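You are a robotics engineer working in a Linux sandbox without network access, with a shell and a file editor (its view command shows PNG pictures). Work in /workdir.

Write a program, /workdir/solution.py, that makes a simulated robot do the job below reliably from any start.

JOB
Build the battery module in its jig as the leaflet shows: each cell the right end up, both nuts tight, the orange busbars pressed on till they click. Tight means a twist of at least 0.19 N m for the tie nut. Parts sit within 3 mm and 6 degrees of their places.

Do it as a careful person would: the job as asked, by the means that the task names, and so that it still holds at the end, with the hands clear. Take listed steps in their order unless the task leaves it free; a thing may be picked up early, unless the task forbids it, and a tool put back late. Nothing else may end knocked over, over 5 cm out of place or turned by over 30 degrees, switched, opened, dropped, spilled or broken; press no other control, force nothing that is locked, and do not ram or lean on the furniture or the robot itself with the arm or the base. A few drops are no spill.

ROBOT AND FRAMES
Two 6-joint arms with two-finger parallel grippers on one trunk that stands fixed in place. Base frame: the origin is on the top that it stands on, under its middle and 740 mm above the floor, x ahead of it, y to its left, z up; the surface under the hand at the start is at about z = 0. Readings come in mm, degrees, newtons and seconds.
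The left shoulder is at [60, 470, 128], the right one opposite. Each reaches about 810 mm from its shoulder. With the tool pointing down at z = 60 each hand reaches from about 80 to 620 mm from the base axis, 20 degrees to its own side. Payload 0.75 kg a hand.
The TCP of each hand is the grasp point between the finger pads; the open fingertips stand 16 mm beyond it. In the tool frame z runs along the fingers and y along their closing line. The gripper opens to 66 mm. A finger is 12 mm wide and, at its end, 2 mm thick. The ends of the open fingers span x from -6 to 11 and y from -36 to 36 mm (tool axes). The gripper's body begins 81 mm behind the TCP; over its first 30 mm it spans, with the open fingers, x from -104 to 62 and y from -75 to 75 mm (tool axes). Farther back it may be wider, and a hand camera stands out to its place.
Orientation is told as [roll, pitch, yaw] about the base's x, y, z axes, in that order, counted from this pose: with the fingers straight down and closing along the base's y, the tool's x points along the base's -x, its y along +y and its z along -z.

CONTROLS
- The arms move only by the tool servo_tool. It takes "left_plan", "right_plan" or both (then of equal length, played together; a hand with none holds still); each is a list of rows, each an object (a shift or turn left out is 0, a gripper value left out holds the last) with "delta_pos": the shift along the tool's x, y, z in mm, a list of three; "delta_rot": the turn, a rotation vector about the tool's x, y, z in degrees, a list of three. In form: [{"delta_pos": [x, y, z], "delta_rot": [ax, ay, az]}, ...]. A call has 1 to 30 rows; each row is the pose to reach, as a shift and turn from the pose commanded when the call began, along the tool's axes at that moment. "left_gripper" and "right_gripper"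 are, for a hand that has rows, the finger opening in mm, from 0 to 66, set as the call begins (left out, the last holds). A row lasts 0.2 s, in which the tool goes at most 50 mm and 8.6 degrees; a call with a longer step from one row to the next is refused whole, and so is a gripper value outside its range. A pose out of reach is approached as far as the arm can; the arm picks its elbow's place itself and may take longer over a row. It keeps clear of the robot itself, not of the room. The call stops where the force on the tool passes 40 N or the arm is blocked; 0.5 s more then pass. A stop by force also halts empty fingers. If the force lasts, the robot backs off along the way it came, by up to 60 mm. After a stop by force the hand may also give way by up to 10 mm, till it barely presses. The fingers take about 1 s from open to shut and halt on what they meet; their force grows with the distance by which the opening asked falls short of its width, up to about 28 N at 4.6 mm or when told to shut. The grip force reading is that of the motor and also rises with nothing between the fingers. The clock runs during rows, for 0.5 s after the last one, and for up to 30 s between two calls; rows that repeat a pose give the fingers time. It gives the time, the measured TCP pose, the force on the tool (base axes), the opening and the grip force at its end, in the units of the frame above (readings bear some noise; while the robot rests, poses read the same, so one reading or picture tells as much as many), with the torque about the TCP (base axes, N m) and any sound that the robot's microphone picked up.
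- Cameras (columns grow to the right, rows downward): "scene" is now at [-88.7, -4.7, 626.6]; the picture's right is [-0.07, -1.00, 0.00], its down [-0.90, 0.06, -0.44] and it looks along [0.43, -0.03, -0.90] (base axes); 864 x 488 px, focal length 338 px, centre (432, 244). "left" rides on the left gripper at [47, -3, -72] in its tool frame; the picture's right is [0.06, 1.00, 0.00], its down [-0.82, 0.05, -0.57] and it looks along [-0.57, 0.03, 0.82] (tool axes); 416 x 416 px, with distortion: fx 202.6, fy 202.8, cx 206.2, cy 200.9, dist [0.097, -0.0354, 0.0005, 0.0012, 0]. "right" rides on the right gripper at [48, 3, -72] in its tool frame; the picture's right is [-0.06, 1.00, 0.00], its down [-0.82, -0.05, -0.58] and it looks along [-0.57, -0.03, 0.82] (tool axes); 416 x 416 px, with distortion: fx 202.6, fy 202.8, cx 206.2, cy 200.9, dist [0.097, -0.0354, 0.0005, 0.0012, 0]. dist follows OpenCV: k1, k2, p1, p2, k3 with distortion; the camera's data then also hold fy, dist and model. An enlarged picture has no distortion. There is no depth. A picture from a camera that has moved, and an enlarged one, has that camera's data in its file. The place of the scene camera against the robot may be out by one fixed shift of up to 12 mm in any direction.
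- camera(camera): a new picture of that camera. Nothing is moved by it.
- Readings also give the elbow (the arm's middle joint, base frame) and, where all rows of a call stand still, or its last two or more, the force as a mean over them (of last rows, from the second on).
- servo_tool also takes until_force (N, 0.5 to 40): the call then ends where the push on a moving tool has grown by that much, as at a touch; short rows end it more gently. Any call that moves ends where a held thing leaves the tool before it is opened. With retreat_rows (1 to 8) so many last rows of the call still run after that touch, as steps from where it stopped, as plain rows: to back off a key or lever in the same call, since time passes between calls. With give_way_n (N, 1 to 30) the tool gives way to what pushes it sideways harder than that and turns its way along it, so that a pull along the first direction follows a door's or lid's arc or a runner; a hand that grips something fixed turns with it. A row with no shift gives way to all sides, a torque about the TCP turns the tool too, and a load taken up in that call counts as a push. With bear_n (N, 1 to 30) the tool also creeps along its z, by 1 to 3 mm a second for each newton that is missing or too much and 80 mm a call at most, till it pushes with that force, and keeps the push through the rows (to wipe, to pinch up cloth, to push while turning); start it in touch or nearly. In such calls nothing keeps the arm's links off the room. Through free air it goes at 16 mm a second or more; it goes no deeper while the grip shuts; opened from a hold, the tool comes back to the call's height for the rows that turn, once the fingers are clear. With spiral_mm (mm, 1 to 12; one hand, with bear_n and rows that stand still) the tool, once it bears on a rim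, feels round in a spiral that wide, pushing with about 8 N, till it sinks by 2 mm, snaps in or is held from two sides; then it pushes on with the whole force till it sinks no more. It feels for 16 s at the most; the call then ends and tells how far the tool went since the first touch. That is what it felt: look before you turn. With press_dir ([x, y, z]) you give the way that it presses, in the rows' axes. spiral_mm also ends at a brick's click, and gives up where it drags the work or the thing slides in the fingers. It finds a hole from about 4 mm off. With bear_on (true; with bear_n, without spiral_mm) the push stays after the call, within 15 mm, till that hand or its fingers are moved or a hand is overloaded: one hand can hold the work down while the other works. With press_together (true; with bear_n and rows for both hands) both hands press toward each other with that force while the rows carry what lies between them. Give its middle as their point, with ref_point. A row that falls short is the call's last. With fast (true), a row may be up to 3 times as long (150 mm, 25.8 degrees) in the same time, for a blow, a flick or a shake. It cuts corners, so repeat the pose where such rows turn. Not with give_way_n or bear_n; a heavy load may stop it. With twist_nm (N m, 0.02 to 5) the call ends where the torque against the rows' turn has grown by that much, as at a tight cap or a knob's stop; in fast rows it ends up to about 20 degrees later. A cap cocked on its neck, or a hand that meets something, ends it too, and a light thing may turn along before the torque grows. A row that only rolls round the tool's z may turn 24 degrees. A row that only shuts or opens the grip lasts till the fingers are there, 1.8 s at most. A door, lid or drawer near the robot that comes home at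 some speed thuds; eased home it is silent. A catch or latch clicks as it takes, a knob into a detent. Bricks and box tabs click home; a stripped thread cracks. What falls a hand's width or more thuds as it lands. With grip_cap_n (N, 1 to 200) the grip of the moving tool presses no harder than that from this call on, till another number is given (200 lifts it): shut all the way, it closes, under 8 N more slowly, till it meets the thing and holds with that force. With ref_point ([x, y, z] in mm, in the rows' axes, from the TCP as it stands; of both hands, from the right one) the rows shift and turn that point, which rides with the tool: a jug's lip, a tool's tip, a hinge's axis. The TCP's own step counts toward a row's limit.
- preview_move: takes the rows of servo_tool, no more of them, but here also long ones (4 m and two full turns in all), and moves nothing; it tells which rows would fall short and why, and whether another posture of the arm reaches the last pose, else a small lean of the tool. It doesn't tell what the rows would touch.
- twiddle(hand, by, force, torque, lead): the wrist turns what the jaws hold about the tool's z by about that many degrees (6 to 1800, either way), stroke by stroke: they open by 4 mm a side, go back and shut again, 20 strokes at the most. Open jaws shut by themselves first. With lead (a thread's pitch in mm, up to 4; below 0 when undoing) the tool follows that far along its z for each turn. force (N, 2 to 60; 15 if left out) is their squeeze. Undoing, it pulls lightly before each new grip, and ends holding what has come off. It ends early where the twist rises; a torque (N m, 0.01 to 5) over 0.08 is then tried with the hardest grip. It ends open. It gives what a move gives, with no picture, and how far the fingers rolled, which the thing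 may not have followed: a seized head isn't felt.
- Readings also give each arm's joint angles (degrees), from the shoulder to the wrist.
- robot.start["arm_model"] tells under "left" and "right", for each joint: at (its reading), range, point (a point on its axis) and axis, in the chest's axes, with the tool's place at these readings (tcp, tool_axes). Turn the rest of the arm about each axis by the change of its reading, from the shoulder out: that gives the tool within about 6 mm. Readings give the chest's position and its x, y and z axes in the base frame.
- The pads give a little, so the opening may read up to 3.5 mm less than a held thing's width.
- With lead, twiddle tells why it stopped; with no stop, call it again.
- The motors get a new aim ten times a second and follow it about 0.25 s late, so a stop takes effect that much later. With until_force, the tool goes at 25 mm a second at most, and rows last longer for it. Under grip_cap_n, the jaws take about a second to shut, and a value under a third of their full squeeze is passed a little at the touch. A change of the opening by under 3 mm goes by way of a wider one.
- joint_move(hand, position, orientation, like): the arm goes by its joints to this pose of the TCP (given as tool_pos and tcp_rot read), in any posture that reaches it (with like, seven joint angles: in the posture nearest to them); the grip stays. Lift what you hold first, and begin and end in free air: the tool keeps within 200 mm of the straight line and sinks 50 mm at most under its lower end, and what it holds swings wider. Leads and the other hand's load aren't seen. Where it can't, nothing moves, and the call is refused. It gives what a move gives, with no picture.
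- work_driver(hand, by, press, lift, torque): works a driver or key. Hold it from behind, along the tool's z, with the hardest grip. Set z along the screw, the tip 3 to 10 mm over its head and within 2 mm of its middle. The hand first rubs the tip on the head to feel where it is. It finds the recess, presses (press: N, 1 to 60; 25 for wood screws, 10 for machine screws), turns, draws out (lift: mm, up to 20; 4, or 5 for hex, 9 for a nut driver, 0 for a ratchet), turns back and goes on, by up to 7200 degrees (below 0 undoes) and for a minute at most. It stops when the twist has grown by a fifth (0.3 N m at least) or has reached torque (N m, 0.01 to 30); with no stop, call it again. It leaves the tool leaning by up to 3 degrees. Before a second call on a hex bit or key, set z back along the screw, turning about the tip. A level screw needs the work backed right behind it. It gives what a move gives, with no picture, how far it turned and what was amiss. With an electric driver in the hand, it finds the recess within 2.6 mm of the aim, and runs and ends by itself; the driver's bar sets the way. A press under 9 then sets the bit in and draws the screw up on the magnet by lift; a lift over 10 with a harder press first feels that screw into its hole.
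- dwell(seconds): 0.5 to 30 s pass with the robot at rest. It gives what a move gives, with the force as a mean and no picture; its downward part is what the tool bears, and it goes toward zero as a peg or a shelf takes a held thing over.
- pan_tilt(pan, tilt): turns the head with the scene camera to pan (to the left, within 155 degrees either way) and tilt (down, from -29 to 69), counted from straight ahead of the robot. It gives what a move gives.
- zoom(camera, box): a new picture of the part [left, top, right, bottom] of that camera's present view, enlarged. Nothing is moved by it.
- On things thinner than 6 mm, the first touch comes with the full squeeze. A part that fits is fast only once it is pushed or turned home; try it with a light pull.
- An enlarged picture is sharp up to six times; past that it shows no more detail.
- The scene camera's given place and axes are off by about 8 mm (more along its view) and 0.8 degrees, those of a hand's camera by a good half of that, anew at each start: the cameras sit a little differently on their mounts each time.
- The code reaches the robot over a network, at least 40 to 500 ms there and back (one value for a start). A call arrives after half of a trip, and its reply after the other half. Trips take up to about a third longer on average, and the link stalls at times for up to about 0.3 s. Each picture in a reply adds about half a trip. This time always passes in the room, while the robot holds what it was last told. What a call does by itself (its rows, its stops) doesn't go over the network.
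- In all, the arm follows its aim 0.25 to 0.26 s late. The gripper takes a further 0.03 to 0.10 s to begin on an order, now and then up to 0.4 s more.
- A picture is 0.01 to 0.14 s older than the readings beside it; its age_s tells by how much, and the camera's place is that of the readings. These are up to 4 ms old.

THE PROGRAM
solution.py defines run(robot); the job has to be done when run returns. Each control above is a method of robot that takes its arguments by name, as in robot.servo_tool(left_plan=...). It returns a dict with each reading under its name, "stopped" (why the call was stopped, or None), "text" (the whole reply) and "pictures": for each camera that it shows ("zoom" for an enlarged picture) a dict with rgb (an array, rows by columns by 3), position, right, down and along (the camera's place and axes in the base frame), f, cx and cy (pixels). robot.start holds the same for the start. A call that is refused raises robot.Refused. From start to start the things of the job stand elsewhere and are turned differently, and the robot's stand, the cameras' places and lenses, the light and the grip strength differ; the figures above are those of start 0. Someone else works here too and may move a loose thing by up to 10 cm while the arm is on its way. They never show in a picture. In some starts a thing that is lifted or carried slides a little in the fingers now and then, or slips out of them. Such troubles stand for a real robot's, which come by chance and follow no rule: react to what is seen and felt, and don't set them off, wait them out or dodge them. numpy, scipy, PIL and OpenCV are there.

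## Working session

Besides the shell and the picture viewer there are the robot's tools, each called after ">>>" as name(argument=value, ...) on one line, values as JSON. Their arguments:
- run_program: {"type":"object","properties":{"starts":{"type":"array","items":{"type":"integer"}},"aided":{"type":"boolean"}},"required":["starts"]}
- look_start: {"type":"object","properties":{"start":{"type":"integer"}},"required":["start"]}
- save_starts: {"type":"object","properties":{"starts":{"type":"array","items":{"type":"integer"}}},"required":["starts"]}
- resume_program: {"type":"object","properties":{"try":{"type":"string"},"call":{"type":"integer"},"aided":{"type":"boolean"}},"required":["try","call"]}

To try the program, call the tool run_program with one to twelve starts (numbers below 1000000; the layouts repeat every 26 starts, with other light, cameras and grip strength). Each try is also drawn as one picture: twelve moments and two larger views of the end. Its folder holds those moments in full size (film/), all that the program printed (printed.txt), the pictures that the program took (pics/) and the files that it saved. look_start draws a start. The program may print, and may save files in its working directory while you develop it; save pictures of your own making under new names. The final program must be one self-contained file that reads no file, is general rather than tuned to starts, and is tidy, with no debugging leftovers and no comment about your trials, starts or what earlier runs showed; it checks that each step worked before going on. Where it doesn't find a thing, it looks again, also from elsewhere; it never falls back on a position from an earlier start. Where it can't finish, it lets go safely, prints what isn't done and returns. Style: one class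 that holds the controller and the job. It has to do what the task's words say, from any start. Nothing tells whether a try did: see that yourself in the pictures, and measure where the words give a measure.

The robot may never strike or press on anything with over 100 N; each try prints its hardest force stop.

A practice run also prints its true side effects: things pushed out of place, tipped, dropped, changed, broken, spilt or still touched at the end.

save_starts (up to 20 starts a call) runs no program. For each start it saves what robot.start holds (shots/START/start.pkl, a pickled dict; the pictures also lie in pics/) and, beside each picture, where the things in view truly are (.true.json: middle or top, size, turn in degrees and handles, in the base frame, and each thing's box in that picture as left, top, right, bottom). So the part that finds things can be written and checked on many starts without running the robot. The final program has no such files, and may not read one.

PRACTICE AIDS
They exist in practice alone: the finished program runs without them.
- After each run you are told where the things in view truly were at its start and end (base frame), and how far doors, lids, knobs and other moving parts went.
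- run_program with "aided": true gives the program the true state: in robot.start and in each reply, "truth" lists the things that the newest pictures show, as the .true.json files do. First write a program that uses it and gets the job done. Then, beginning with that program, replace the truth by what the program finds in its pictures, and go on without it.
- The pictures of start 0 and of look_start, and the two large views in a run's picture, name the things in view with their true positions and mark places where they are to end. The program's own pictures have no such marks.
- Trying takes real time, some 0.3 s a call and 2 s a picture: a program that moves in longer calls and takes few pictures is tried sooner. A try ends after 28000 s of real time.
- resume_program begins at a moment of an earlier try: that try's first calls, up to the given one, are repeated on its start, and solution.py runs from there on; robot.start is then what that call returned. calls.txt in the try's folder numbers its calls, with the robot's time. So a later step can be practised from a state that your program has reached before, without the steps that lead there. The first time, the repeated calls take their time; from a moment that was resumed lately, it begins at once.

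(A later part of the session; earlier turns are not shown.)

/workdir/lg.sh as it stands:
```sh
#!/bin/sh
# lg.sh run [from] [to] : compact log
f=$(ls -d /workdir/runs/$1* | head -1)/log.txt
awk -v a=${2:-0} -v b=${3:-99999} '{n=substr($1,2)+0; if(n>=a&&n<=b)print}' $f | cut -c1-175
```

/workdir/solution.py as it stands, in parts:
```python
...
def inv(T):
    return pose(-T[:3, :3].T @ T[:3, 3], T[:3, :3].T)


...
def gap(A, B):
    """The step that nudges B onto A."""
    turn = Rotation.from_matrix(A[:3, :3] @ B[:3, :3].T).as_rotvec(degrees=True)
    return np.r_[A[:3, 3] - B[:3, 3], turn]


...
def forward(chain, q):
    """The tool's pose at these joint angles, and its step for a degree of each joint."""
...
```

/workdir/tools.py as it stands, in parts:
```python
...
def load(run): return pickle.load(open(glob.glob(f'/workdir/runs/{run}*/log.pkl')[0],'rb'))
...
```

```bash
cd /workdir && cat fd.py x3.py | head -120; grep -n "CHECKPOINT\|MISHAP" runs/033_start6/log.txt runs/033_start9/log.txt | cut -c1-150 | tail -70
```

```text
# generic dimension fit: views = [(view, T_cam_part, mask_fn)], builder(d) -> model
from lib import *
def fit_dims(builder,d,obs,free=None,rounds=8,prior=(3,3,3,2,2,2),show=None):
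    d=dict(d); free=free or list(d); Ts=[o[1].copy() for o in obs]
    for rd in range(rounds):
        m=builder(d); ms=[builder({**d,k:d[k]+0.01}) for k in free]
        A=np.eye(len(free))*0.3; b=np.zeros(len(free)); keep=[]; shares=[]; ims=[]
        for i,(v,T0,mask,*rest) in enumerate(obs):
            T=Ts[i]; eye=inv(T)[:3,3]; S=facing(m,eye); p=apply(T,S[0]); ok=in_picture(v,p)&mask(S[0],p)
            if ok.sum()<10: keep.append(None); continue
            R=T[:3,:3]; n=edge_normals(v,p,S[1]@R.T,S[2]@R.T); u=project(v,p); D=[]
            for mk in ms:
                Pk=facing(mk,eye)[0]; j=np.linalg.norm(S[0][:,None]-Pk[None],axis=2).argmin(1); dp=Pk[j]-S[0]; dp[np.linalg.norm(dp,axis=1)>.05]=0
                D.append(((project(v,apply(T,S[0]+dp))-u)*n).sum(1)/.01)
            D=np.array(D).T[ok]; J=np.einsum('ni,nij->nj',n,pixel_rates(v,p,T[:3,3]))[ok]
            tol=max(1,.35*v.f/np.median(p[:,2])); reach=tol*(5 if rd<rounds/2 else 2.5)
            off=np.nan_to_num(find_edges(v,u[ok],n[ok],S[3][ok],reach),nan=99); r=off[np.arange(len(off)),abs(off).argmin(1)]
            w=np.maximum(0,1-(r/reach)**2)**2/(.5*tol)**2; pr=rest[0] if rest else np.diag(1/np.array(prior,float)**2)
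            Hi=np.linalg.inv(J.T@(J*w[:,None])+pr); g=J.T@(w*r)-pr@gap(T,T0); B=D.T@(J*w[:,None])
            A+=D.T@(D*w[:,None])-B@Hi@B.T; b+=D.T@(w*r)-B@Hi@g; keep.append((Hi,g,B)); shares.append((abs(r)<tol).mean())
            if show and rd==rounds-1 and i in show:
                good=abs(r)<tol; im=draw(v,[(u[ok][good],(0,255,255)),(u[ok][~good],(255,0,255))],2)
                lo=np.maximum(u[ok].min(0)*2-25,0).astype(int); hi=(u[ok].max(0)*2+25).astype(int); im=im[lo[1]:hi[1],lo[0]:hi[0]]
                ims.append(cv2.resize(im,None,fx=380/max(im.shape),fy=380/max(im.shape),interpolation=cv2.INTER_AREA))
        x=np.linalg.solve(A,b)
        for k,dx in zip(free,x): d[k]+=dx
        for i,kp in enumerate(keep):
            if kp: Ts[i]=nudge(Ts[i],kp[0]@(kp[1]-kp[2].T@x))
    print({k:(round(float(d[k]),2),round(float(s),2)) for k,s in zip(free,np.sqrt(np.diag(np.linalg.inv(A))))},'share',np.round(np.percentile(shares,[5,50,95]),2),len(shares))
    return d,ims
import re,pickle
def run(robot):
    start = read_pose(robot.start, 'right'); out=[]
    def rows(Ts): 
        return [row(s[:3], s[3:]) for s in (gap(inv(start) @ T, np.eye(4)) for T in Ts)]
    for az in (20, 60, 100):
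        for z, tilt in ((21, 0), (21, 14), (21, 28), (70, 10)):
            line=[]
            for rel in range(-150, 180, 30):
                d = rot(az*Z)[:,0]; sh=np.array([60,-470,0.])
                rs = 260-5*np.arange(26)
                Ts = [hand_pose(sh+d*270+230*Z, az+180), hand_pose(sh+d*270+230*Z, az+180+rel/2), hand_pose(sh+d*270+230*Z, az+180+rel, tilt)]+[hand_pose(sh+d*r+z*Z, az+180+rel, tilt) for r in rs]
                t = robot.preview_move(right_plan=rows(Ts))['text']
                m = re.search(r'row[s]? (\d+)', t)
                k = int(m.group(1))-4 if m else 25
                line.append(f"{rs[max(k,0)]}{'b' if 'body' in t else 'j' if m else ' '}")
                out.append((az,z,tilt,rel,t))
            print(az,z,tilt,' '.join(line))
    pickle.dump(out,open('scan.pkl','wb')); print(out[0]); print(out[5])
runs/033_start6/log.txt:438:[77] CHECKPOINT 1 t=130.9 real=154
runs/033_start6/log.txt:531:[126] CHECKPOINT 2 t=196.1 real=222
runs/033_start6/log.txt:592:[152] CHECKPOINT 3 t=234.4 real=266
runs/033_start6/log.txt:648:[176] CHECKPOINT 4 t=269.4 real=302
runs/033_start6/log.txt:718:[197] CHECKPOINT 5 t=301.0 real=337
runs/033_start6/log.txt:789:[232] CHECKPOINT 6 t=357.7 real=396
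runs/033_start6/log.txt:843:[252] CHECKPOINT 7 t=388.4 real=431
runs/033_start6/log.txt:973:[305] ** MISHAP a plus-up cell it catches on its way in
runs/033_start6/log.txt:1084:[351] CHECKPOINT 8 t=523.3 real=564
runs/033_start6/log.txt:1153:[382] CHECKPOINT 9 t=573.3 real=619
runs/033_start6/log.txt:1214:[403] CHECKPOINT 10 t=605.9 real=653
runs/033_start6/log.txt:1281:[427] CHECKPOINT 11 t=641.8 real=691
runs/033_start6/log.txt:1347:[451] CHECKPOINT 12 t=681.6 real=732
runs/033_start6/log.txt:1418:[475] CHECKPOINT 13 t=718.5 real=771
runs/033_start6/log.txt:1560:[509] CHECKPOINT 14 t=773.0 real=830
runs/033_start6/log.txt:1609:[532] CHECKPOINT 15 t=808.5 real=877
runs/033_start6/log.txt:1659:[554] ** MISHAP a tie nut it has turned too far in the hand
runs/033_start6/log.txt:1698:[586] ** MISHAP a tie nut the right arm did not get where it was sent
runs/033_start6/log.txt:1773:[623] ** MISHAP a tie nut it is not seen in its place
runs/033_start6/log.txt:1806:[636] ** MISHAP a tie nut it is not where it was seen
runs/033_start6/log.txt:1925:[723] ** MISHAP a tie nut it has turned too far in the hand
runs/033_start6/log.txt:2019:[783] ** MISHAP a tie nut it has turned too far in the hand
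runs/033_start9/log.txt:368:[65] CHECKPOINT 1 t=113.5 real=135
runs/033_start9/log.txt:415:[86] CHECKPOINT 2 t=145.5 real=170
runs/033_start9/log.txt:471:[110] CHECKPOINT 3 t=181.3 real=206
runs/033_start9/log.txt:529:[133] CHECKPOINT 4 t=215.9 real=247
runs/033_start9/log.txt:596:[162] CHECKPOINT 5 t=262.5 real=293
runs/033_start9/log.txt:652:[185] CHECKPOINT 6 t=301.0 real=334
runs/033_start9/log.txt:799:[240] ** MISHAP a minus-up cell it catches on its way in
runs/033_start9/log.txt:916:[286] CHECKPOINT 7 t=443.4 real=484
runs/033_start9/log.txt:974:[310] CHECKPOINT 8 t=482.9 real=518
runs/033_start9/log.txt:1035:[337] CHECKPOINT 9 t=523.2 real=557
runs/033_start9/log.txt:1098:[365] CHECKPOINT 10 t=566.6 real=601
runs/033_start9/log.txt:1162:[389] CHECKPOINT 11 t=605.8 real=643
runs/033_start9/log.txt:1231:[413] CHECKPOINT 12 t=649.6 real=689
runs/033_start9/log.txt:1319:[452] CHECKPOINT 13 t=720.8 real=762
runs/033_start9/log.txt:1447:[486] CHECKPOINT 14 t=770.9 real=819
runs/033_start9/log.txt:1494:[513] CHECKPOINT 15 t=811.8 real=864
runs/033_start9/log.txt:1604:[623] CHECKPOINT 16 t=994.4 real=1118
runs/033_start9/log.txt:1685:[676] ** MISHAP a tie nut it has turned too far in the hand
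runs/033_start9/log.txt:1751:[718] ** MISHAP a tie nut it sits badly in the hand
runs/033_start9/log.txt:1778:[738] ** MISHAP a tie nut it is not where it was seen
runs/033_start9/log.txt:1800:[753] ** MISHAP a tie nut it is not where it was seen
runs/033_start9/log.txt:1822:[768] ** MISHAP a tie nut it is not where it was seen
runs/033_start9/log.txt:1846:[784] ** MISHAP a tie nut it is not where it was seen
```

```bash
cd /workdir && ./lg.sh 033_start6 532 556 | grep -v "sees \(plus\|minus\|plate\|jig\)"; python crop.py 033_start6 4 90 538:nut- 543:nut- 546:nut- 548:nut- 2>&1 | tail -3
```

```text
[532]    s sees lower14 NO n=114 share=0.50 surp=3.0 step=[-0.15 -0.88  1.23 -0.25 -0.03  0.02]
[532]    s sees upper15 ok n=350 share=0.96 surp=2.0 step=[ 0.84  0.51 -1.31  0.26  0.07  0.01]
[532]    s sees busbar29 ok n=96 share=0.96 surp=0.9 step=[-0.1   0.5  -0.21 -0.04  0.01  0.03]
[532]    s sees busbar30 ok n=58 share=0.98 surp=0.7 step=[-0.15 -0.13 -0.05  0.04 -0.01  0.07]
[532]    s sees busbar31 ok n=71 share=0.95 surp=1.2 step=[-0.14 -0.48 -0.5  -0.05 -0.01  0.04]
[532] ** verified upper [ 0.48 -0.52  1.36 -0.25  0.12 -0.05] 0.8 1.6
[532] CHECKPOINT 15 t=808.5 real=877
[532] ** choice nut right 0.9 0.7 220 [  0.   0.  21.   0.   0. 180.]
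[533] r move to [ 444.6 -234.9   86.7] err=[ 1.2   0.06  0.6   0.04  0.19 -0.39] F=[0.8, 0.4, 3.2] g=38.2 
[534]    r sees nut32 ok n=53 share=0.66 surp=1.6 step=[ 0.93  0.73  1.04  0.04 -0.04 -0.02]
[535] r move to [ 444.1 -234.4   39.8] err=[ 0.07  0.19 -1.41 -0.06  0.04  0.05] F=[-2.1, -1.8, 2.4] g=38.2 
[536]    r sees nut32 ok n=54 share=0.81 surp=1.3 step=[-0.15 -0.11  0.96  0.    0.06 -0.01]
[536]    r sees nut33 ok n=20 share=1.00 surp=1.0 step=[ 0.08  0.58 -0.2   0.08 -0.09  0.  ]
[537] r move to [ 443.1 -235.8   41.3] err=[-0.93 -0.76  0.06 -0.17  0.11  0.06] F=[8.0, 4.9, -3.3] g=38.2 
[538] r move to [ 444.8 -234.1   42. ] err=[ 0.77  0.95  0.78  0.18 -0.12  0.07] F=[-7.1, -4.7, 1.2] g=38.2 
[539] r move to [ 443.3 -234.9   41. ] err=[-0.72  0.05 -0.2   0.05  0.17  0.17] F=[5.3, 2.7, 0.5] g=38.2 
[540] r move (contact) to [ 444.7 -235.3   20.4] err=[ 0.71 -0.36 -0.88 -0.13  0.01  0.08] F=[1.2, 0.2, 3.9] g=38.2 
[541] ** gripped 24.9 33.3 [ 0.65 -0.43 -2.1  -0.06 -0.07  0.08]
[542] r move (contact) to [ 444.5 -235.1   63.3] err=[-0.18  0.23 -0.94 -0.07  0.06  0.18] F=[-0.4, -0.2, -4.8] g=24.9 
[543]    r sees nut32 ok n=45 share=0.90 surp=2.4 step=[-0.48 -1.23  0.97 -1.7   2.07 -0.1 ]
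[543] ** in hand [   1.36    0.16   17.96   -4.2    -0.2  -179.77] 24.9
[544] r move to [ 269.9 -143.4  145. ] err=[ 2.83 -0.73 -3.23 -0.28  0.27 -0.23] F=[3.5, 5.3, -0.2] g=24.9 
[545]    r sees nut32 ok n=48 share=0.85 surp=0.8 step=[-0.02 -0.17  0.17 -0.62  0.2   0.03]
[545]    r sees lower14 ok n=45 share=0.93 surp=1.7 step=[ 0.09  0.56  0.23  0.07  0.02 -0.05]
[545]    r sees upper15 ok n=114 share=0.97 surp=1.8 step=[ 0.18 -0.5   0.59  0.26  0.02 -0.02]
[545] ** in hand [   1.52    0.18   17.79   -5.18   -0.5  -179.78] 24.9
[546] r move to [ 267.4 -144.2  145.4] err=[ 0.28 -1.16 -1.91 -0.17  0.08  0.08] F=[6.3, 8.8, 0.0] g=24.9 
[547] r move (contact) to [ 268.  -143.3  124. ] err=[ 0.89 -0.27 -1.31 -0.08  0.06 -0.03] F=[0.7, 0.4, 3.1] g=24.9 
[548]    r sees nut32 ok n=49 share=0.85 surp=0.4 step=[-0.01 -0.05  0.   -0.21  0.14  0.02]
[548]    r sees lower14 ok n=31 share=1.00 surp=1.8 step=[ 0.11  0.49  0.13  0.01  0.03 -0.08]
[548]    r sees upper15 ok n=110 share=0.95 surp=1.4 step=[ 0.13 -0.22  0.39  0.1   0.07 -0.  ]
[548]    r sees busbar29 ok n=42 share=0.95 surp=3.7 step=[-0.37  1.06  0.02  0.04  0.03 -0.04]
[548] ** in hand [   1.57    0.2    17.79   -5.51   -0.72 -179.8 ] 24.9
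[549] r move (contact) to [ 267.3 -142.1  114.7] err=[ 0.15  1.03  4.37  0.27 -0.08  0.35] F=[-1.8, -0.5, 14.6] g=24.2 
[550]    r sees nut32 NO n=45 share=0.25 surp=0.7 step=[ 0.05 -0.02 -0.04 -0.55 -0.18  0.06]
[550]    r sees lower14 ok n=30 share=1.00 surp=1.5 step=[-0.09  0.4   0.09  0.01  0.01 -0.  ]
[550]    r sees upper15 ok n=128 share=0.95 surp=1.1 step=[ 0.13 -0.2  -0.12 -0.04  0.02 -0.04]
[550]    r sees busbar29 ok n=38 share=0.95 surp=3.7 step=[-0.36  0.99 -0.11  0.    0.03 -0.04]
[551]    r sees nut32 ok n=45 share=0.97 surp=3.0 step=[  0.01  -4.31   2.67 -22.18   0.19  -1.45]
[551]    r sees lower14 ok n=30 share=1.00 surp=1.2 step=[-0.02  0.29  0.06 -0.01  0.01 -0.01]
[551]    r sees upper15 ok n=128 share=0.95 surp=1.5 step=[ 0.14 -0.28 -0.   -0.03 -0.   -0.04]
[551]    r sees busbar29 ok n=39 share=0.97 surp=3.1 step=[-0.21  0.73 -0.04 -0.02  0.01 -0.07]
[551] ** in hand [   5.7     0.2    14.84  -39.69   -1.12 -174.04] 24.2
[551] ** lowered 3 [  2.62  -0.05   9.73  -0.19 -21.79  -1.11]
[552] r move (contact) to [ 267.5 -141.1  124.6] err=[ 0.33  0.34  0.02  0.21 -0.07  0.13] F=[-0.2, 0.6, -6.9] g=24.2 
[553] r move (contact) to [ 267.4 -145.2  121.7] err=[ 0.31 -0.38 -1.5  -0.43  0.05  0.1 ] F=[5.1, 6.7, 0.2] g=24.2 
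[554]    r sees nut32 ok n=45 share=1.00 surp=2.4 step=[ 0.03 -0.25 -0.81 -0.92 -0.14 -0.05]
[554]    r sees lower14 ok n=55 share=0.91 surp=2.2 step=[-0.35  0.25  0.83  0.04 -0.1   0.16]
[554]    r sees upper15 ok n=228 share=0.87 surp=3.4 step=[-0.37 -1.11  0.17  0.22 -0.1   0.18]
[554]    r sees busbar29 ok n=51 share=0.93 surp=4.4 step=[-0.31  1.54 -0.09  0.06 -0.03 -0.03]
[554] ** in hand [   6.18    0.18   15.4   -41.07   -0.93 -173.7 ] 24.2
[554] ** MISHAP a tie nut it has turned too far in the hand
[556] r move to [ 332.  -439.5  228.8] err=[ 2.17 -0.05 -1.26  0.04  0.08  0.23] F=[0.5, 1.6, -3.1] g=24.2 
    n,kind=a.split(':'); v=V[int(n)]; im=cv2.imdecode(v['im'],1); view=Record(f=v['f'],centre=v['centre'])
                           ~^^^^^^^^
KeyError: 538
```

```bash
cd /workdir && python crop.py 033_start6 3 110 536:nut- 543:nut- 548:nut- 536:nut 543:nut 548:nut 2>&1 | tail -3
```

```text
(no output)
```

View /workdir/pics/m.png

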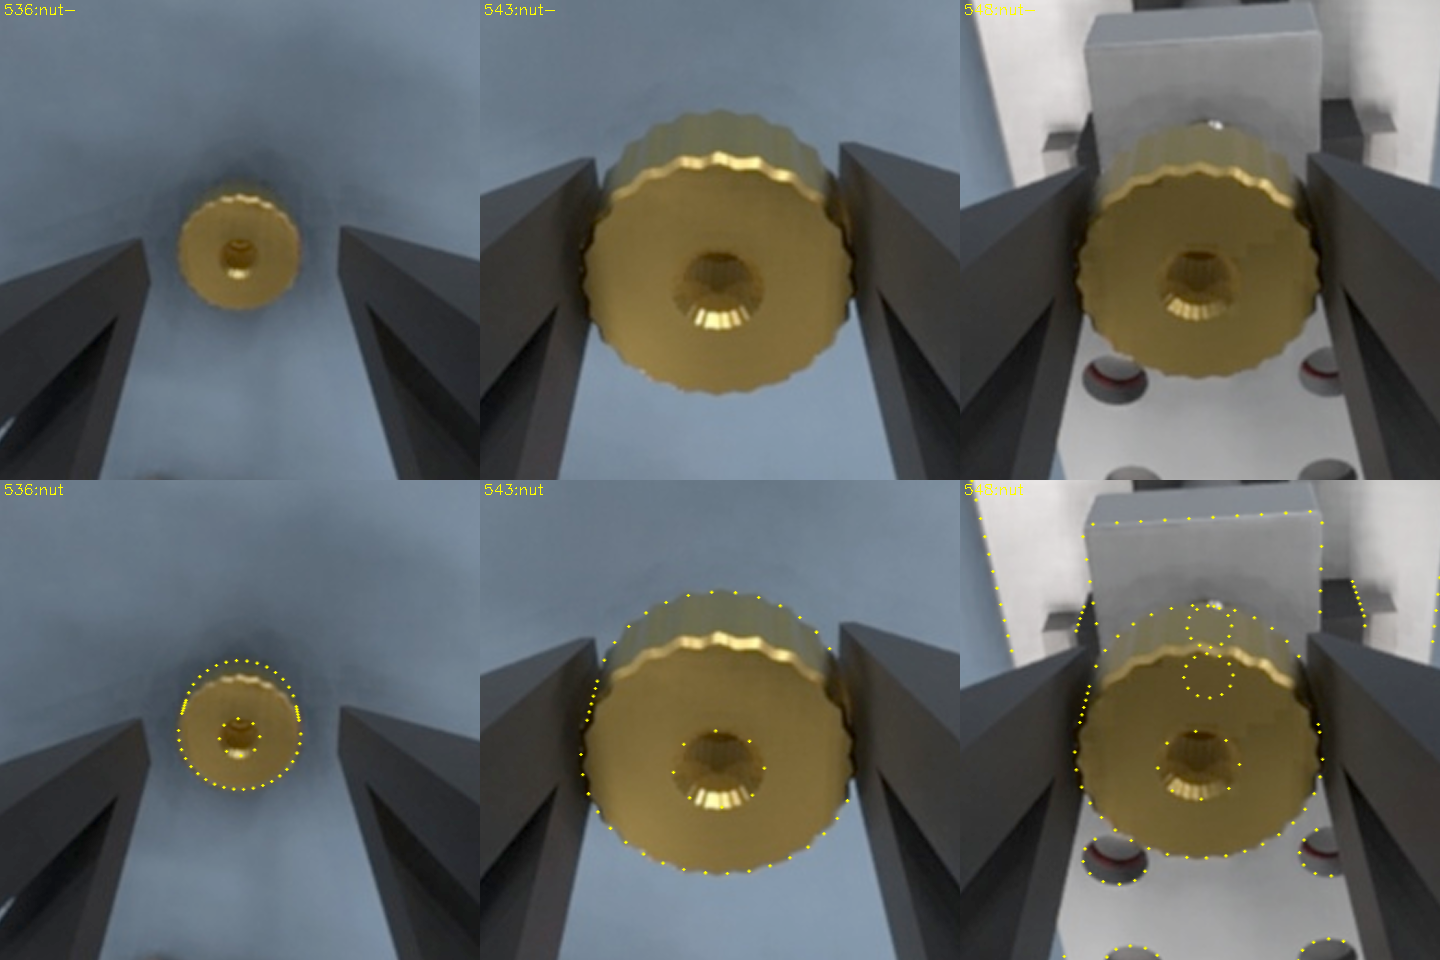

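```bash
cd /workdir && ls shots | head -3; python -c "
import json,glob
f=sorted(glob.glob('shots/6/**/*.true.json',recursive=True))[0]; d=json.load(open(f)); print(f); print(json.dumps(d)[:2500])"; grep -n "CHECKPOINT 1[4-9]" runs/033_start7/log.txt runs/029*/log.txt; ls runs/033_start7
```

```text
0
1
10
shots/6/pics/000_left.true.json
{"time_s": 0.0, "things": [{"name": "lower cell holder", "centre": [89.0, -309.0, 47.0], "size": [240.0, 61.0, 93.0], "yaw": 150.0, "tilt": 0, "foot_top_z": [0.0, 93.0]}, {"name": "cooling plate", "centre": [146.0, 197.0, 21.0], "size": [197.0, 12.0, 42.0], "yaw": 67.0, "tilt": 0, "foot_top_z": [0.0, 42.0]}, {"name": "upper cell holder", "centre": [352.0, -341.0, 7.0], "size": [240.0, 61.0, 14.0], "yaw": -97.0, "tilt": 0, "foot_top_z": [0.0, 14.0]}, {"name": "module cell", "centre": [331.0, 261.0, 39.0], "size": [21.0, 21.0, 70.0], "yaw": -75.0, "tilt": 180, "foot_top_z": [4.0, 74.0], "box": [196, 91, 214, 118]}, {"name": "module cell", "centre": [275.0, 292.0, 39.0], "size": [21.0, 21.0, 70.0], "yaw": -28.0, "tilt": 180, "foot_top_z": [4.0, 74.0], "box": [221, 34, 248, 61]}, {"name": "module cell", "centre": [297.0, 207.0, 39.0], "size": [21.0, 21.0, 70.0], "yaw": 19.0, "tilt": 0, "foot_top_z": [4.0, 74.0], "box": [144, 58, 172, 83]}, {"name": "module cell", "centre": [364.0, 315.0, 39.0], "size": [21.0, 21.0, 70.0], "yaw": 66.0, "tilt": 0, "foot_top_z": [4.0, 74.0], "box": [232, 118, 254, 146]}, {"name": "module cell", "centre": [397.0, 188.0, 39.0], "size": [21.0, 21.0, 70.0], "yaw": 113.0, "tilt": 180, "foot_top_z": [4.0, 74.0], "box": [141, 139, 164, 168]}, {"name": "module cell", "centre": [308.0, 164.0, 39.0], "size": [21.0, 21.0, 70.0], "yaw": 160.0, "tilt": 180, "foot_top_z": [4.0, 74.0], "box": [105, 66, 139, 93]}, {"name": "module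 cell", "centre": [353.0, 176.0, 39.0], "size": [21.0, 21.0, 70.0], "yaw": -153.0, "tilt": 0, "foot_top_z": [4.0, 74.0], "box": [125, 106, 153, 135]}, {"name": "module cell", "centre": [286.0, 250.0, 39.0], "size": [21.0, 21.0, 70.0], "yaw": -106.0, "tilt": 0, "foot_top_z": [4.0, 74.0], "box": [184, 47, 205, 73]}, {"name": "module cell", "centre": [342.0, 219.0, 39.0], "size": [21.0, 21.0, 70.0], "yaw": -59.0, "tilt": 180, "foot_top_z": [4.0, 74.0], "box": [160, 99, 182, 126]}, {"name": "module cell", "centre": [375.0, 273.0, 39.0], "size": [21.0, 21.0, 70.0], "yaw": -12.0, "tilt": 180, "foot_top_z": [4.0, 74.0], "box": [204, 126, 221, 153]}, {"name": "module cell", "centre": [319.0, 304.0, 39.0], "size": [21.0, 21.0, 70.0], "yaw": 35.0, "tilt": 0, "foot_top_z": [4.0, 74.0], "box": [226, 82, 252, 109]}, {"name": "module cell", "centre": [386.0, 230.0, 39.0], "size": [21.0, 21.0, 70.0], "yaw": 82.0, "tilt": 0, "foot_top_z": [4.0, 74.0], "box": [172, 133, 190, 161]}, {"name": "insulated busbar", "centre": [410.0, 40.0, 17
runs/033_start7/log.txt:1944:[645] CHECKPOINT 14 t=951.9 real=1008
runs/033_start7/log.txt:1981:[668] CHECKPOINT 15 t=988.7 real=1047
runs/033_start7/log.txt:2114:[779] CHECKPOINT 16 t=1182.9 real=1250
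runs/033_start7/log.txt:2521:[1123] CHECKPOINT 17 t=1753.1 real=1745
runs/033_start7/log.txt:2572:[1151] CHECKPOINT 18 t=1796.6 real=1775
runs/033_start7/log.txt:2614:[1174] CHECKPOINT 19 t=1834.6 real=1800
runs/029_start3/log.txt:1123:[360] CHECKPOINT 14 t=589.5 real=474
runs/029_start3/log.txt:1170:[387] CHECKPOINT 15 t=626.1 real=509
runs/029_start3/log.txt:1296:[496] CHECKPOINT 16 t=801.2 real=713
runs/029_start4/log.txt:1219:[430] CHECKPOINT 14 t=678.1 real=540
runs/029_start4/log.txt:1270:[457] CHECKPOINT 15 t=716.0 real=582
runs/029_start4/log.txt:1390:[563] CHECKPOINT 16 t=885.7 real=775
runs/029_start4/log.txt:1595:[723] CHECKPOINT 17 t=1139.7 real=1244
runs/029_start4/log.txt:1638:[747] CHECKPOINT 18 t=1178.0 real=1297
runs/029_start4/log.txt:1685:[774] CHECKPOINT 19 t=1218.8 real=1350
runs/029_start5/log.txt:1214:[410] CHECKPOINT 14 t=714.5 real=558
runs/029_start5/log.txt:1266:[441] CHECKPOINT 15 t=761.6 real=604
runs/029_start5/log.txt:1378:[554] CHECKPOINT 16 t=956.1 real=828
runs/029_start5/log.txt:1598:[742] CHECKPOINT 17 t=1271.0 real=1433
runs/029_start5/log.txt:1656:[771] CHECKPOINT 18 t=1314.7 real=1496
runs/029_start5/log.txt:1702:[794] CHECKPOINT 19 t=1349.3 real=1536
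calls.txt
cp_1.pkl
cp_10.pkl
cp_11.pkl
cp_12.pkl
cp_13.pkl
cp_14.pkl
cp_15.pkl
cp_16.pkl
cp_17.pkl
cp_18.pkl
cp_19.pkl
cp_2.pkl
cp_20.pkl
cp_3.pkl
cp_4.pkl
cp_5.pkl
cp_6.pkl
cp_7.pkl
cp_8.pkl
cp_9.pkl
dev.pkl
film
film.png
log.txt
pics
printed.txt
replies.txt
solution.py
v
```

```bash
cd /workdir && ./lg.sh 033_start6 252 305 | grep -v "sees \(minus\|plate\|jig\|busbar\|nut\|upper\)" | awk '!/sees plus/ || /sees plus1[6-9]|sees plus2/' | head -130
```

```text
[252]    l sees lower14 ok n=99 share=0.85 surp=1.4 step=[-0.08  0.39  0.28 -0.14 -0.   -0.03]
[252] ** verified minus [-1.98 -0.62  1.28 -0.09  1.25  0.07] 2.1 1.3
[252] CHECKPOINT 7 t=388.4 real=431
[252] ** choice plus left 6.6 0.6 320 [ -1.07   0.    69.25  -0.   -20.    -0.  ]
[253] l move to [346.4 179.7 135.7] err=[-0.28 -0.74 -7.21  0.73  0.82 -0.06] F=[1.6, -1.4, -0.6] g=33.0 
[254]    l sees plus17 ok n=65 share=1.00 surp=1.5 step=[-0.71 -1.06  0.04 -0.02 -0.11  0.  ]
[254]    l sees plus19 ok n=66 share=1.00 surp=0.6 step=[ 0.08 -0.02 -0.38 -0.02 -0.03  0.02]
[255] l move to [347.1 179.6 101. ] err=[ 0.08 -0.15  2.94 -0.04 -0.18  0.22] F=[0.4, -0.1, 3.9] g=33.0 
[256]    l sees plus17 ok n=65 share=1.00 surp=0.8 step=[ 0.19  0.07  0.14  0.13 -0.06  0.01]
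[256]    l sees plus19 ok n=67 share=1.00 surp=2.5 step=[ 0.91 -0.33 -0.44 -0.32 -0.38 -0.08]
[257] l move to [346.4 179.8  98.9] err=[-0.63  0.07  0.71 -0.06 -0.07 -0.32] F=[0.5, -2.2, 3.4] g=33.0 
[258] l move (contact) to [347.5 180.1  74. ] err=[ 0.44  0.43  0.89 -0.43 -0.42  0.15] F=[1.7, -0.5, 4.3] g=33.0 
[259] ** gripped 20.0 33.1 [ 0.31  0.59  0.12 -0.24 -0.36  0.18]
[260] l move (contact) to [346.8 181.  118.8] err=[-0.54  0.78  0.54 -0.07 -0.19  0.12] F=[0.0, -0.9, -7.1] g=20.0 
[261]    l sees plus17 ok n=82 share=0.97 surp=1.9 step=[-0.62  0.63  1.29  0.18  1.29  0.  ]
[261] ** in hand [23.46 -0.64 63.94  0.75 21.52  0.03] 20.0
[262] l move to [ 248.6 -101.3  165.3] err=[ 0.15 -0.42  0.63 -0.09  0.01  0.02] F=[6.8, -17.8, 3.2] g=20.0 
[263]    l sees plus17 ok n=80 share=1.00 surp=0.6 step=[ 0.09 -0.06 -0.15  0.25 -0.05  0.03]
[263]    l sees lower14 ok n=69 share=0.80 surp=0.7 step=[-0.09  0.14 -0.07  0.04 -0.02 -0.02]
[263] ** in hand [23.47 -0.57 64.13  0.7  21.76  0.  ] 20.0
[264] l move (contact) to [249.1 -98.6 106.3] err=[ 0.38  1.7   1.46 -0.23 -0.32  0.21] F=[0.7, -1.8, 3.2] g=20.0 
[265]    l sees plus17 ok n=43 share=1.00 surp=0.6 step=[-0.    0.29  0.17 -0.01  0.01  0.  ]
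[265]    l sees lower14 ok n=58 share=0.78 surp=1.4 step=[-0.26  0.11 -0.27 -0.02  0.05  0.  ]
[265] ** in hand [23.65 -0.57 63.89  0.7  21.75 -0.01] 20.0
[266] l move to [ 248.5 -100.4  105.8] err=[-0.27  0.35  1.07 -0.05 -0.06 -0.18] F=[-4.4, 12.9, -1.7] g=20.0 
[267] l move (contact) to [ 248.5 -101.7   98. ] err=[-0.33 -0.93  4.28 -0.84 -0.25 -0.3 ] F=[1.4, -5.2, 3.6] g=20.0 
[268]    l sees plus17 ok n=38 share=1.00 surp=0.7 step=[-0.15 -0.21  0.08 -0.09  0.1  -0.01]
[268]    l sees lower14 ok n=57 share=0.77 surp=1.3 step=[-0.26  0.08 -0.17 -0.03  0.05 -0.01]
[268] ** in hand [23.45 -0.69 63.91  0.79 21.65 -0.02] 20.0
[268] ** lowered 11 [ 0.47 -0.41 14.9   0.11 -0.92 -0.29]
[269] l move (contact) to [248.2 -99.9 106.4] err=[-0.13  0.08 -0.28  0.08 -0.16  0.02] F=[0.8, -0.7, -4.9] g=20.0 
[270] l move (contact) to [248.5 -98.9 103.7] err=[-0.31  1.7  -0.96 -0.33 -0.09  0.05] F=[-5.5, 13.8, -2.2] g=20.0 
[271]    l sees plus17 ok n=40 share=1.00 surp=0.9 step=[-0.17 -0.57 -0.07 -0.35  0.13 -0.03]
[271]    l sees lower14 ok n=59 share=0.78 surp=1.5 step=[-0.35  0.07 -0.23 -0.06  0.02  0.  ]
[271] ** in hand [22.97 -0.83 64.17  0.91 21.3  -0.02] 20.0
[272] l move to [ 248.6 -100.1  104.9] err=[-0.22  0.36  0.09 -0.17 -0.18  0.11] F=[-4.4, 13.1, -2.5] g=20.0 
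[273] l move (contact) to [ 248.8 -101.4  100.4] err=[ 0.02 -0.93  6.7  -0.87 -0.18  0.21] F=[-0.5, -2.8, 10.1] g=20.0 
[274]    l sees plus17 ok n=40 share=1.00 surp=1.9 step=[-0.13  1.42  0.06  1.56  0.06  0.02]
[274]    l sees lower14 ok n=60 share=0.77 surp=1.2 step=[-0.22 -0.14 -0.12  0.02  0.06  0.01]
[274] ** in hand [24.29 -0.91 63.59  0.96 22.83 -0.03] 20.0
[274] ** lowered 11 [-1.04 -0.23 17.39  0.1   0.61  0.28]
[275] l move (contact) to [ 247.7 -100.   110.1] err=[-0.73 -0.23  3.42 -0.56 -0.04  0.17] F=[3.3, -6.7, -4.8] g=20.0 
[276] l move (contact) to [ 248.5 -101.3  105.4] err=[-0.33 -0.16  0.69 -0.25 -0.23  0.29] F=[-3.4, 9.1, -1.0] g=20.0 
[277]    l sees plus17 ok n=44 share=1.00 surp=1.2 step=[ 0.12  0.81  0.04  0.87 -0.1  -0.04]
[277]    l sees lower14 ok n=63 share=0.79 surp=1.5 step=[-0.3   0.04 -0.26 -0.1   0.05  0.  ]
[277] ** in hand [25.03 -0.8  63.26  0.88 23.68  0.04] 20.0
[278] l move to [ 248.8 -100.9  103.7] err=[-0.06  0.01 -0.96  0.25  0.06  0.1 ] F=[5.5, -14.9, -1.9] g=20.0 
[279] l move (contact) to [ 248.4 -103.7   98.5] err=[-0.42 -2.79  4.96 -1.05  0.04  0.2 ] F=[0.4, -7.0, 6.7] g=20.0 
[280]    l sees plus17 ok n=40 share=1.00 surp=1.7 step=[ 0.11  1.29  0.01  1.35 -0.1  -0.06]
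[280]    l sees lower14 ok n=58 share=0.83 surp=1.1 step=[-0.19 -0.03 -0.18 -0.03  0.05 -0.01]
[280] ** in hand [26.2  -0.7  62.73  0.81 25.01  0.12] 20.0
[280] ** lowered 11 [ 0.93 -0.31 15.45  0.02  0.29  0.12]
[281] l move (contact) to [ 249.6 -101.8  107.7] err=[ 1.05  0.04  1.09 -0.11 -0.23  0.21] F=[0.0, -2.0, -4.5] g=20.0 
[282] l move (contact) to [249.6 -98.6 105. ] err=[ 0.76  0.06  0.38 -0.04 -0.05  0.23] F=[5.3, -14.8, -0.5] g=20.0 
[283]    l sees plus17 ok n=41 share=1.00 surp=0.4 step=[ 0.1  -0.1  -0.02 -0.04 -0.09 -0.03]
[283]    l sees lower14 ok n=63 share=0.81 surp=1.6 step=[-0.28  0.03 -0.39 -0.13  0.04  0.01]
[283] ** in hand [26.13 -0.61 62.78  0.74 24.96  0.17] 20.0
[284] l move to [249.2 -99.1 105.4] err=[ 0.28 -0.45  0.78 -0.09 -0.09  0.09] F=[-4.4, 12.4, -2.8] g=20.0 
[285] l move to [249.  -98.2 104. ] err=[ 0.18  0.46 -0.62  0.1   0.1  -0.  ] F=[2.6, -8.2, 1.6] g=20.0 
[286] l move (contact) to [ 249.  -101.2  100.3] err=[ 0.13 -2.54  6.79 -1.09 -0.19  0.13] F=[1.9, -3.5, 12.2] g=20.0 
[287]    l sees plus17 ok n=39 share=1.00 surp=2.2 step=[ 0.12  1.69  0.13  1.66 -0.11 -0.07]
[287]    l sees lower14 ok n=62 share=0.81 surp=1.9 step=[-0.4  -0.07 -0.23 -0.02  0.04  0.01]
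[287] ** in hand [27.6  -0.51 61.97  0.66 26.6   0.27] 20.0
[287] ** lowered 11 [ 0.46  0.54 17.35  0.24  0.56 -0.  ]
[288] l move (contact) to [250.9 -99.  106.8] err=[ 1.77  0.39  0.38  0.01 -0.1   0.14] F=[2.6, -7.1, -4.2] g=20.0 
[289] l move (contact) to [250.6 -98.7 105.5] err=[ 0.67  0.62  1.08 -0.04 -0.25 -0.  ] F=[5.4, -14.4, -0.6] g=20.0 
[290]    l sees plus17 ok n=43 share=1.00 surp=0.7 step=[ 0.09  0.45  0.04  0.41 -0.08 -0.03]
[290]    l sees lower14 ok n=57 share=0.79 surp=1.7 step=[-0.3  -0.02 -0.34 -0.18  0.02  0.02]
[290] ** in hand [27.98 -0.42 61.74  0.6  27.01  0.32] 20.0
[291] l move to [ 250.1 -100.5  104.8] err=[ 0.14 -1.18  0.5  -0.43 -0.15  0.1 ] F=[-2.4, 4.8, 0.6] g=20.0 
[292] l move to [250.3 -99.5 104.7] err=[ 0.44 -0.15  0.3  -0.13  0.03  0.01] F=[-2.7, 4.6, -1.2] g=20.0 
[293] l move (contact) to [ 250.8 -100.8  100. ] err=[ 0.88 -1.46  6.72 -0.74  0.02  0.2 ] F=[2.5, -3.9, 10.9] g=20.0 
[294]    l sees plus17 ok n=39 share=1.00 surp=1.2 step=[ 0.13  0.74  0.03  0.8  -0.15 -0.09]
[294]    l sees lower14 ok n=56 share=0.79 surp=1.6 step=[-0.25 -0.02 -0.33 -0.09  0.05 -0.  ]
[294] ** in hand [28.62 -0.29 61.39  0.49 27.79  0.44] 20.0
[294] ** lowered 11 [ 0.17  0.57 17.51  0.13  0.02  0.14]
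[295] l move (contact) to [249.1 -99.3 107.6] err=[-1.31 -0.13  1.29 -0.16  0.11 -0.12] F=[1.0, -3.8, -5.0] g=20.0 
[296] l move (contact) to [247.2 -98.4 102.5] err=[-0.8   0.69 -1.81  0.16 -0.1   0.17] F=[-1.6, 5.8, 0.2] g=20.0 
[297]    l sees plus17 ok n=40 share=1.00 surp=1.4 step=[ 0.23  1.05  0.1   0.77 -0.18 -0.07]
[297]    l sees lower14 ok n=59 share=0.80 surp=1.2 step=[-0.24 -0.03 -0.25 -0.05  0.06 -0.  ]
[297] ** in hand [29.48 -0.1  60.84  0.35 28.55  0.55] 20.0
[298] l move to [249.5 -98.7 102.7] err=[ 1.55  0.58 -1.51  0.18  0.17 -0.15] F=[-3.9, 9.9, -2.0] g=20.0 
[299] l move to [247.7 -98.3 104.1] err=[-0.25  0.9  -0.01 -0.01 -0.18  0.35] F=[5.5, -13.1, 0.1] g=20.0 
[300] l move to [247.7 -98.9 104.8] err=[-0.25  0.31  0.59  0.18  0.17 -0.15] F=[-5.7, 11.5, -3.1] g=20.0 
[301] l move to [248.7 -99.  102.5] err=[ 0.75  0.22 -1.71 -0.01 -0.09  0.21] F=[5.2, -10.2, 0.2] g=20.0 
[302] l move to [248.  -98.9 103.7] err=[ 0.05  0.33 -0.52  0.09 -0.   -0.14] F=[1.1, -1.6, -3.9] g=20.0 
[303] l move (contact) to [ 248.7 -100.7   98.7] err=[ 0.69 -1.48  5.61 -0.71 -0.27 -0.19] F=[1.8, -3.4, 5.6] g=20.0 
[304]    l sees plus17 ok n=37 share=1.00 surp=0.9 step=[ 0.22 -0.1   0.01 -0.13 -0.2  -0.04]
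[304]    l sees lower14 ok n=54 share=0.80 surp=1.4 step=[-0.2   0.07 -0.31 -0.07  0.04 -0.01]
[304] ** in hand [29.38  0.09 60.9   0.2  28.43  0.63] 20.0
[304] ** lowered 11 [ 1.02  0.71 16.2   0.36 -0.83 -0.23]
[305] l move (contact) to [247.5 -99.8 106.4] err=[-0.82 -0.53  0.21 -0.08  0.08 -0.12] F=[-0.6, -2.0, -5.8] g=20.0 
[305] ** MISHAP a plus-up cell it catches on its way in
```

```bash
cd /workdir && cat > t27.py <<'E'
import pickle,glob,numpy as np,sys
from solution import *
d=pickle.load(open('runs/033_start6/dev.pkl','rb')); V={v['n']:v for v in d['views']}
for m in d['moves']:
    if 262<=m['n']<=290:
        v=V.get(m['n']+1)
        print(m['n'],'want',m['goal']-m['start'],'miss',m['q']-m['goal'],'way',m['way'].round(1), 'creep',(v['q'][m['arm']]-m['q']) if v else '')
print(m['lag'])
m=[m for m in d['moves'] if m['n']==267][0]; print(m['q'], m['lag']); print(forward(d['chains']['left'],m['q'])[1].round(2))
E
python t27.py
```

```text
262 want [ 22.96  37.81 -66.42  10.58  29.24 -30.21] miss [-0.01  0.06 -0.21  0.03  0.06  0.02] way [-0. -1.  1.  1. -1. -1.] creep [-0.04 -0.54  1.06  0.08 -0.47 -0.1 ]
264 want [ -0.05   0.65  10.26   0.52 -10.73  -1.42] miss [ 0.   -0.68  1.   -0.28 -0.67  0.18] way [-0.6  1.   1.   1.  -1.  -1. ] creep [-0.07 -0.39  0.81  0.09 -0.37 -0.14]
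266 want [ 0.04  1.18 -1.93  0.23  1.08 -0.09] miss [ 0.   -0.17  0.12  0.03  0.01 -0.2 ] way [ 0.5  1.  -1.   1.   1.  -1. ] creep 
267 want [-0.01  0.57  1.3   0.1  -1.81 -0.08] miss [ 0.   -0.59  0.46  0.26 -0.7  -0.47] way [-0.1  1.   1.   1.  -1.  -1. ] creep [-0.06 -0.36  0.72  0.1  -0.3  -0.11]
269 want [ 0.   -0.33 -1.17 -0.12  1.49  0.25] miss [ 0.07 -0.01  0.06 -0.23 -0.04  0.13] way [ 0. -1. -1. -1.  1.  1.] creep 
270 want [ 0.02  0.93 -1.55 -0.27  1.44  0.55] miss [-0.04 -0.66  1.44  0.11 -1.12 -0.16] way [ 0.2  1.  -1.  -1.   1.   1. ] creep [-0.05 -0.4   0.82  0.07 -0.39 -0.06]
272 want [ 0.15  1.2  -2.59 -0.46  1.97  0.4 ] miss [ 0.06 -0.29  0.54 -0.15 -0.49  0.14] way [ 1.  1. -1. -1.  1.  1.] creep 
273 want [-0.06  0.67  0.89  0.28 -1.31 -0.4 ] miss [ 0.02 -0.7   0.19  0.07 -0.39  0.18] way [-0.8  1.   1.   1.  -1.  -1. ] creep [-0.03 -0.37  0.74  0.07 -0.39 -0.07]
275 want [ 0.   -0.23 -0.86 -0.08  1.09  0.16] miss [ 0.06 -0.53  0.44  0.09 -0.47  0.17] way [ 0. -1. -1. -1.  1.  1.] creep 
276 want [-0.19  0.59  0.01  0.48 -0.5  -0.84] miss [ 0.13 -0.28  0.43 -0.28 -0.52  0.42] way [-1.   1.   0.1  1.  -1.  -1. ] creep [-0.1  -0.31  0.79  0.16 -0.31 -0.15]
278 want [-0.2  -0.14  0.29  0.76 -0.74 -0.79] miss [ 0.03  0.2  -0.24 -0.13  0.27  0.22] way [-1. -1.  1.  1. -1. -1.] creep 
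279 want [-0.04  0.25  1.57  0.3  -2.04 -0.54] miss [ 0.04 -0.3  -0.12  0.39 -0.57  0.1 ] way [-0.5  1.   1.   1.  -1.  -1. ] creep [-0.1  -0.36  0.73  0.13 -0.32 -0.21]
281 want [ 0.   -0.35 -1.04 -0.15  1.37  0.27] miss [-0.02 -0.11  0.02 -0.28 -0.13  0.24] way [ 0. -1. -1. -1.  1.  1.] creep 
282 want [-0.2  -0.63  1.76  0.7  -1.1  -0.9 ] miss [-0.03 -0.03 -0.02 -0.14 -0.04  0.25] way [-1. -1.  1.  1. -1. -1.] creep [-0.1  -0.36  0.69  0.11 -0.29 -0.15]
284 want [ 0.09  0.44 -0.83  0.02  0.5  -0.05] miss [ 0.02  0.   -0.12 -0.11 -0.01  0.14] way [ 1.   1.  -1.   0.2  1.  -0.6] creep 
285 want [-0.02  0.    0.12  0.11  0.02 -0.14] miss [-0.06  0.03  0.04  0.08  0.08 -0.07] way [-0.2  0.   1.   1.   0.2 -1. ] creep 
286 want [ 0.05  0.46  1.24  0.12 -1.82 -0.3 ] miss [ 0.04 -0.46 -0.16  0.21 -0.48  0.06] way [ 0.7  1.   1.   1.  -1.  -1. ] creep [-0.08 -0.35  0.76  0.22 -0.35 -0.25]
288 want [ 0.   -0.3  -0.78 -0.14  1.06  0.23] miss [-0.14  0.01 -0.09 -0.11  0.05  0.04] way [ 0. -1. -1. -1.  1.  1.] creep 
289 want [-0.08 -0.14  0.87  0.85 -1.07 -0.65] miss [-0.02 -0.21  0.17 -0.22 -0.1   0.  ] way [-1. -1.  1.  1. -1. -1.] creep [-0.11 -0.39  0.81  0.15 -0.47 -0.18]
[[-0.04  0.    0.18  0.  ]
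 [ 0.21  0.26  0.41  0.12]
 [ 0.14  0.08  0.19  0.07]
 [ 0.08  0.01  0.15  0.  ]
 [-0.05  0.72  0.22  0.  ]
 [-0.15  0.    0.17  0.  ]]
[ 69.57  38.38  60.37   7.9   58.21 -22.3 ] [[-0.07  0.    0.18  0.  ]
 [-0.08  0.2   0.27  0.12]
 [-0.18  0.05  0.18  0.05]
 [ 0.09  0.03  0.14  0.  ]
 [-0.12  0.48  0.25  0.  ]
 [ 0.05  0.    0.22  0.  ]]
[[-10.09  -0.18  -1.39  -2.73  -1.36   0.  ]
 [ -3.32   0.48   3.73  -1.08   2.91  -0.  ]
 [ -0.   -10.61  -6.54   0.4   -1.35   0.  ]
 [  0.     0.94   0.94  -0.35   0.92  -0.03]
 [  0.     0.35   0.35   0.93   0.37   0.41]
 [ -1.     0.     0.     0.15  -0.14   0.91]]
```

```bash
cd /workdir && cat > t27.py <<'E'
import pickle,glob,numpy as np,sys
from solution import *
for run in ('033_start6','033_start7','033_start9','029_start5'):
  d=pickle.load(open(f'runs/{run}/dev.pkl','rb')); V={v['n']:v for v in d['views']}
  out={'left':[],'right':[]}
  for m in d['moves']:
    v=V.get(m['n']+1)
    if v and v['cam']==m['arm']:
        c=d['chains'][m['arm']]; A=forward(c,m['q'])[0]; B=forward(c,v['q'][m['arm']])[0]
        out[m['arm']].append(np.r_[m['n'],gap(inv(A)@B,np.eye(4)),v['opening'][m['arm']]])
  for k,o in out.items():
    o=np.array(o); print(run,k,len(o),'mean',o[:,1:7].mean(0),'sd',o[:,1:7].std(0))
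    if run=='033_start6' and k=='left': print(o[::8])
E
python t27.py; cat start0/pics/000_left.json | head -40
```

```text
033_start6 left 130 mean [ 1.37 -0.23 -0.04  0.04 -0.   -0.03] sd [0.6  0.57 0.29 0.04 0.04 0.05]
[[ 21.     1.28   0.15  -0.14   0.02  -0.03   0.03  66.1 ]
 [ 99.     1.77   0.17  -0.29   0.03  -0.02   0.01  19.9 ]
 [129.     0.81   0.01   0.09   0.02  -0.    -0.02  32.8 ]
 [155.     0.56   0.41   0.42   0.08   0.04  -0.01  33.1 ]
 [179.     0.94   0.14   0.39   0.02  -0.05  -0.03  32.9 ]
 [201.     0.91  -1.79   0.77  -0.02  -0.02  -0.06  33.  ]
 [235.     1.05   0.33   0.27   0.01   0.07  -0.08  32.9 ]
 [255.     0.7    0.19   0.26   0.1    0.07  -0.    33.  ]
 [279.     1.92   0.14  -0.34   0.05   0.02  -0.    20.  ]
 [353.     1.81  -0.04  -0.2    0.07  -0.03   0.    32.7 ]
 [383.     1.83  -0.73  -0.06   0.08   0.01  -0.03  33.1 ]
 [404.     0.85   0.44   0.2    0.09  -0.04  -0.04  32.8 ]
 [429.    -0.39  -1.14   0.1    0.03   0.03  -0.05  32.6 ]
 [452.     0.4    0.23   0.14   0.02   0.06   0.    33.  ]
 [477.    -0.15  -1.12   0.22  -0.03   0.03   0.01  30.2 ]
 [651.     0.97  -1.75   0.02  -0.03  -0.02  -0.01  65.5 ]
 [746.     0.56  -2.1    0.32   0.07   0.02  -0.24  65.8 ]]
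033_start6 right 73 mean [-0.58  0.06  0.12 -0.07 -0.03 -0.01] sd [0.26 0.22 0.22 0.03 0.04 0.04]
033_start7 left 191 mean [-0.18 -1.23 -0.37  0.06 -0.12 -0.01] sd [0.43 0.43 0.27 0.05 0.05 0.04]
033_start7 right 54 mean [-0.41  0.53 -0.01 -0.04 -0.02 -0.02] sd [0.22 0.24 0.27 0.05 0.03 0.03]
033_start9 left 139 mean [-0.39  1.14  0.08 -0.06 -0.06 -0.04] sd [0.65 0.43 0.28 0.04 0.06 0.04]
033_start9 right 40 mean [ 0.55  0.04  0.13 -0.04  0.08 -0.02] sd [0.23 0.17 0.2  0.04 0.04 0.03]
029_start5 left 110 mean [-0.06  1.06  0.36 -0.01  0.07  0.  ] sd [0.53 0.32 0.3  0.06 0.05 0.03]
029_start5 right 39 mean [ 0.59 -0.11 -0.02  0.05  0.02 -0.01] sd [0.22 0.17 0.2  0.05 0.03 0.03]
{"position": [288.4, 245.7, 315.0], "right": [-0.0582, 0.9983, 0.0062], "down": [0.8206, 0.0443, 0.5698], "along": [0.5686, 0.0382, -0.8217], "f": 202.6, "cx": 206.2, "cy": 200.9, "fy": 202.8, "dist": [0.097, -0.0354, 0.0005, 0.0012, 0], "model": "radial", "age_s": 0.04}
```

```bash
cd /workdir && cat > t27.py <<'E'
import pickle,glob,numpy as np,sys
from solution import *
for run in ('033_start6','033_start7','033_start9','029_start5'):
  d=pickle.load(open(f'runs/{run}/dev.pkl','rb')); V={v['n']:v for v in d['views']}
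  for k in ('left','right'):
    A_=[];b=[];ns=[]
    for m in d['moves']:
      v=V.get(m['n']+1)
      if v and v['cam']==m['arm']==k:
        c=d['chains'][k]; A=forward(c,m['q'])[0]; B=v['told']
        A_.append(np.c_[np.eye(3),A[:3,:3]]); b.append(B[:3,3]-A[:3,3]); ns.append(m['n'])
    A_=np.vstack(A_); b=np.concatenate(b); x=np.linalg.lstsq(A_,b,rcond=None)[0]; r=(b-A_@x).reshape(-1,3)
    print(run,k,x,'res sd',r.std(0),'max',abs(r).max(0), [ns[i] for i in np.argsort(-abs(r).max(1))[:4]])
E
python t27.py
```

```text
033_start6 left [  0.77   0.8   -1.21  47.5   -2.86 -71.64] res sd [0.18 0.16 0.23] max [0.5  0.47 1.29] [151, 276, 201, 231]
033_start6 right [ -0.02   0.32  -0.06  47.47   2.84 -71.55] res sd [0.16 0.18 0.22] max [0.41 0.43 0.98] [535, 788, 549, 67]
033_start7 left [ -0.69   0.56  -1.21  47.49  -2.81 -71.83] res sd [0.17 0.17 0.25] max [0.5  0.49 1.08] [544, 516, 373, 255]
033_start7 right [ -0.3   -0.03   0.05  47.44   2.85 -71.44] res sd [0.15 0.18 0.27] max [0.41 0.44 1.14] [1166, 676, 791, 176]
033_start9 left [ -0.02  -0.94  -1.01  47.5   -2.82 -71.61] res sd [0.17 0.16 0.25] max [0.46 0.52 1.9 ] [213, 412, 336, 349]
033_start9 right [  0.19  -0.2    0.16  47.52   2.85 -71.39] res sd [0.16 0.15 0.21] max [0.37 0.36 0.58] [40, 285, 507, 640]
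029_start5 left [  0.18  -0.71  -0.54  47.54  -2.85 -71.36] res sd [0.16 0.17 0.29] max [0.54 0.44 1.2 ] [382, 287, 772, 793]
029_start5 right [  0.23  -0.19  -0.1   47.43   2.93 -71.64] res sd [0.16 0.13 0.21] max [0.53 0.34 0.6 ] [568, 808, 70, 422]
```

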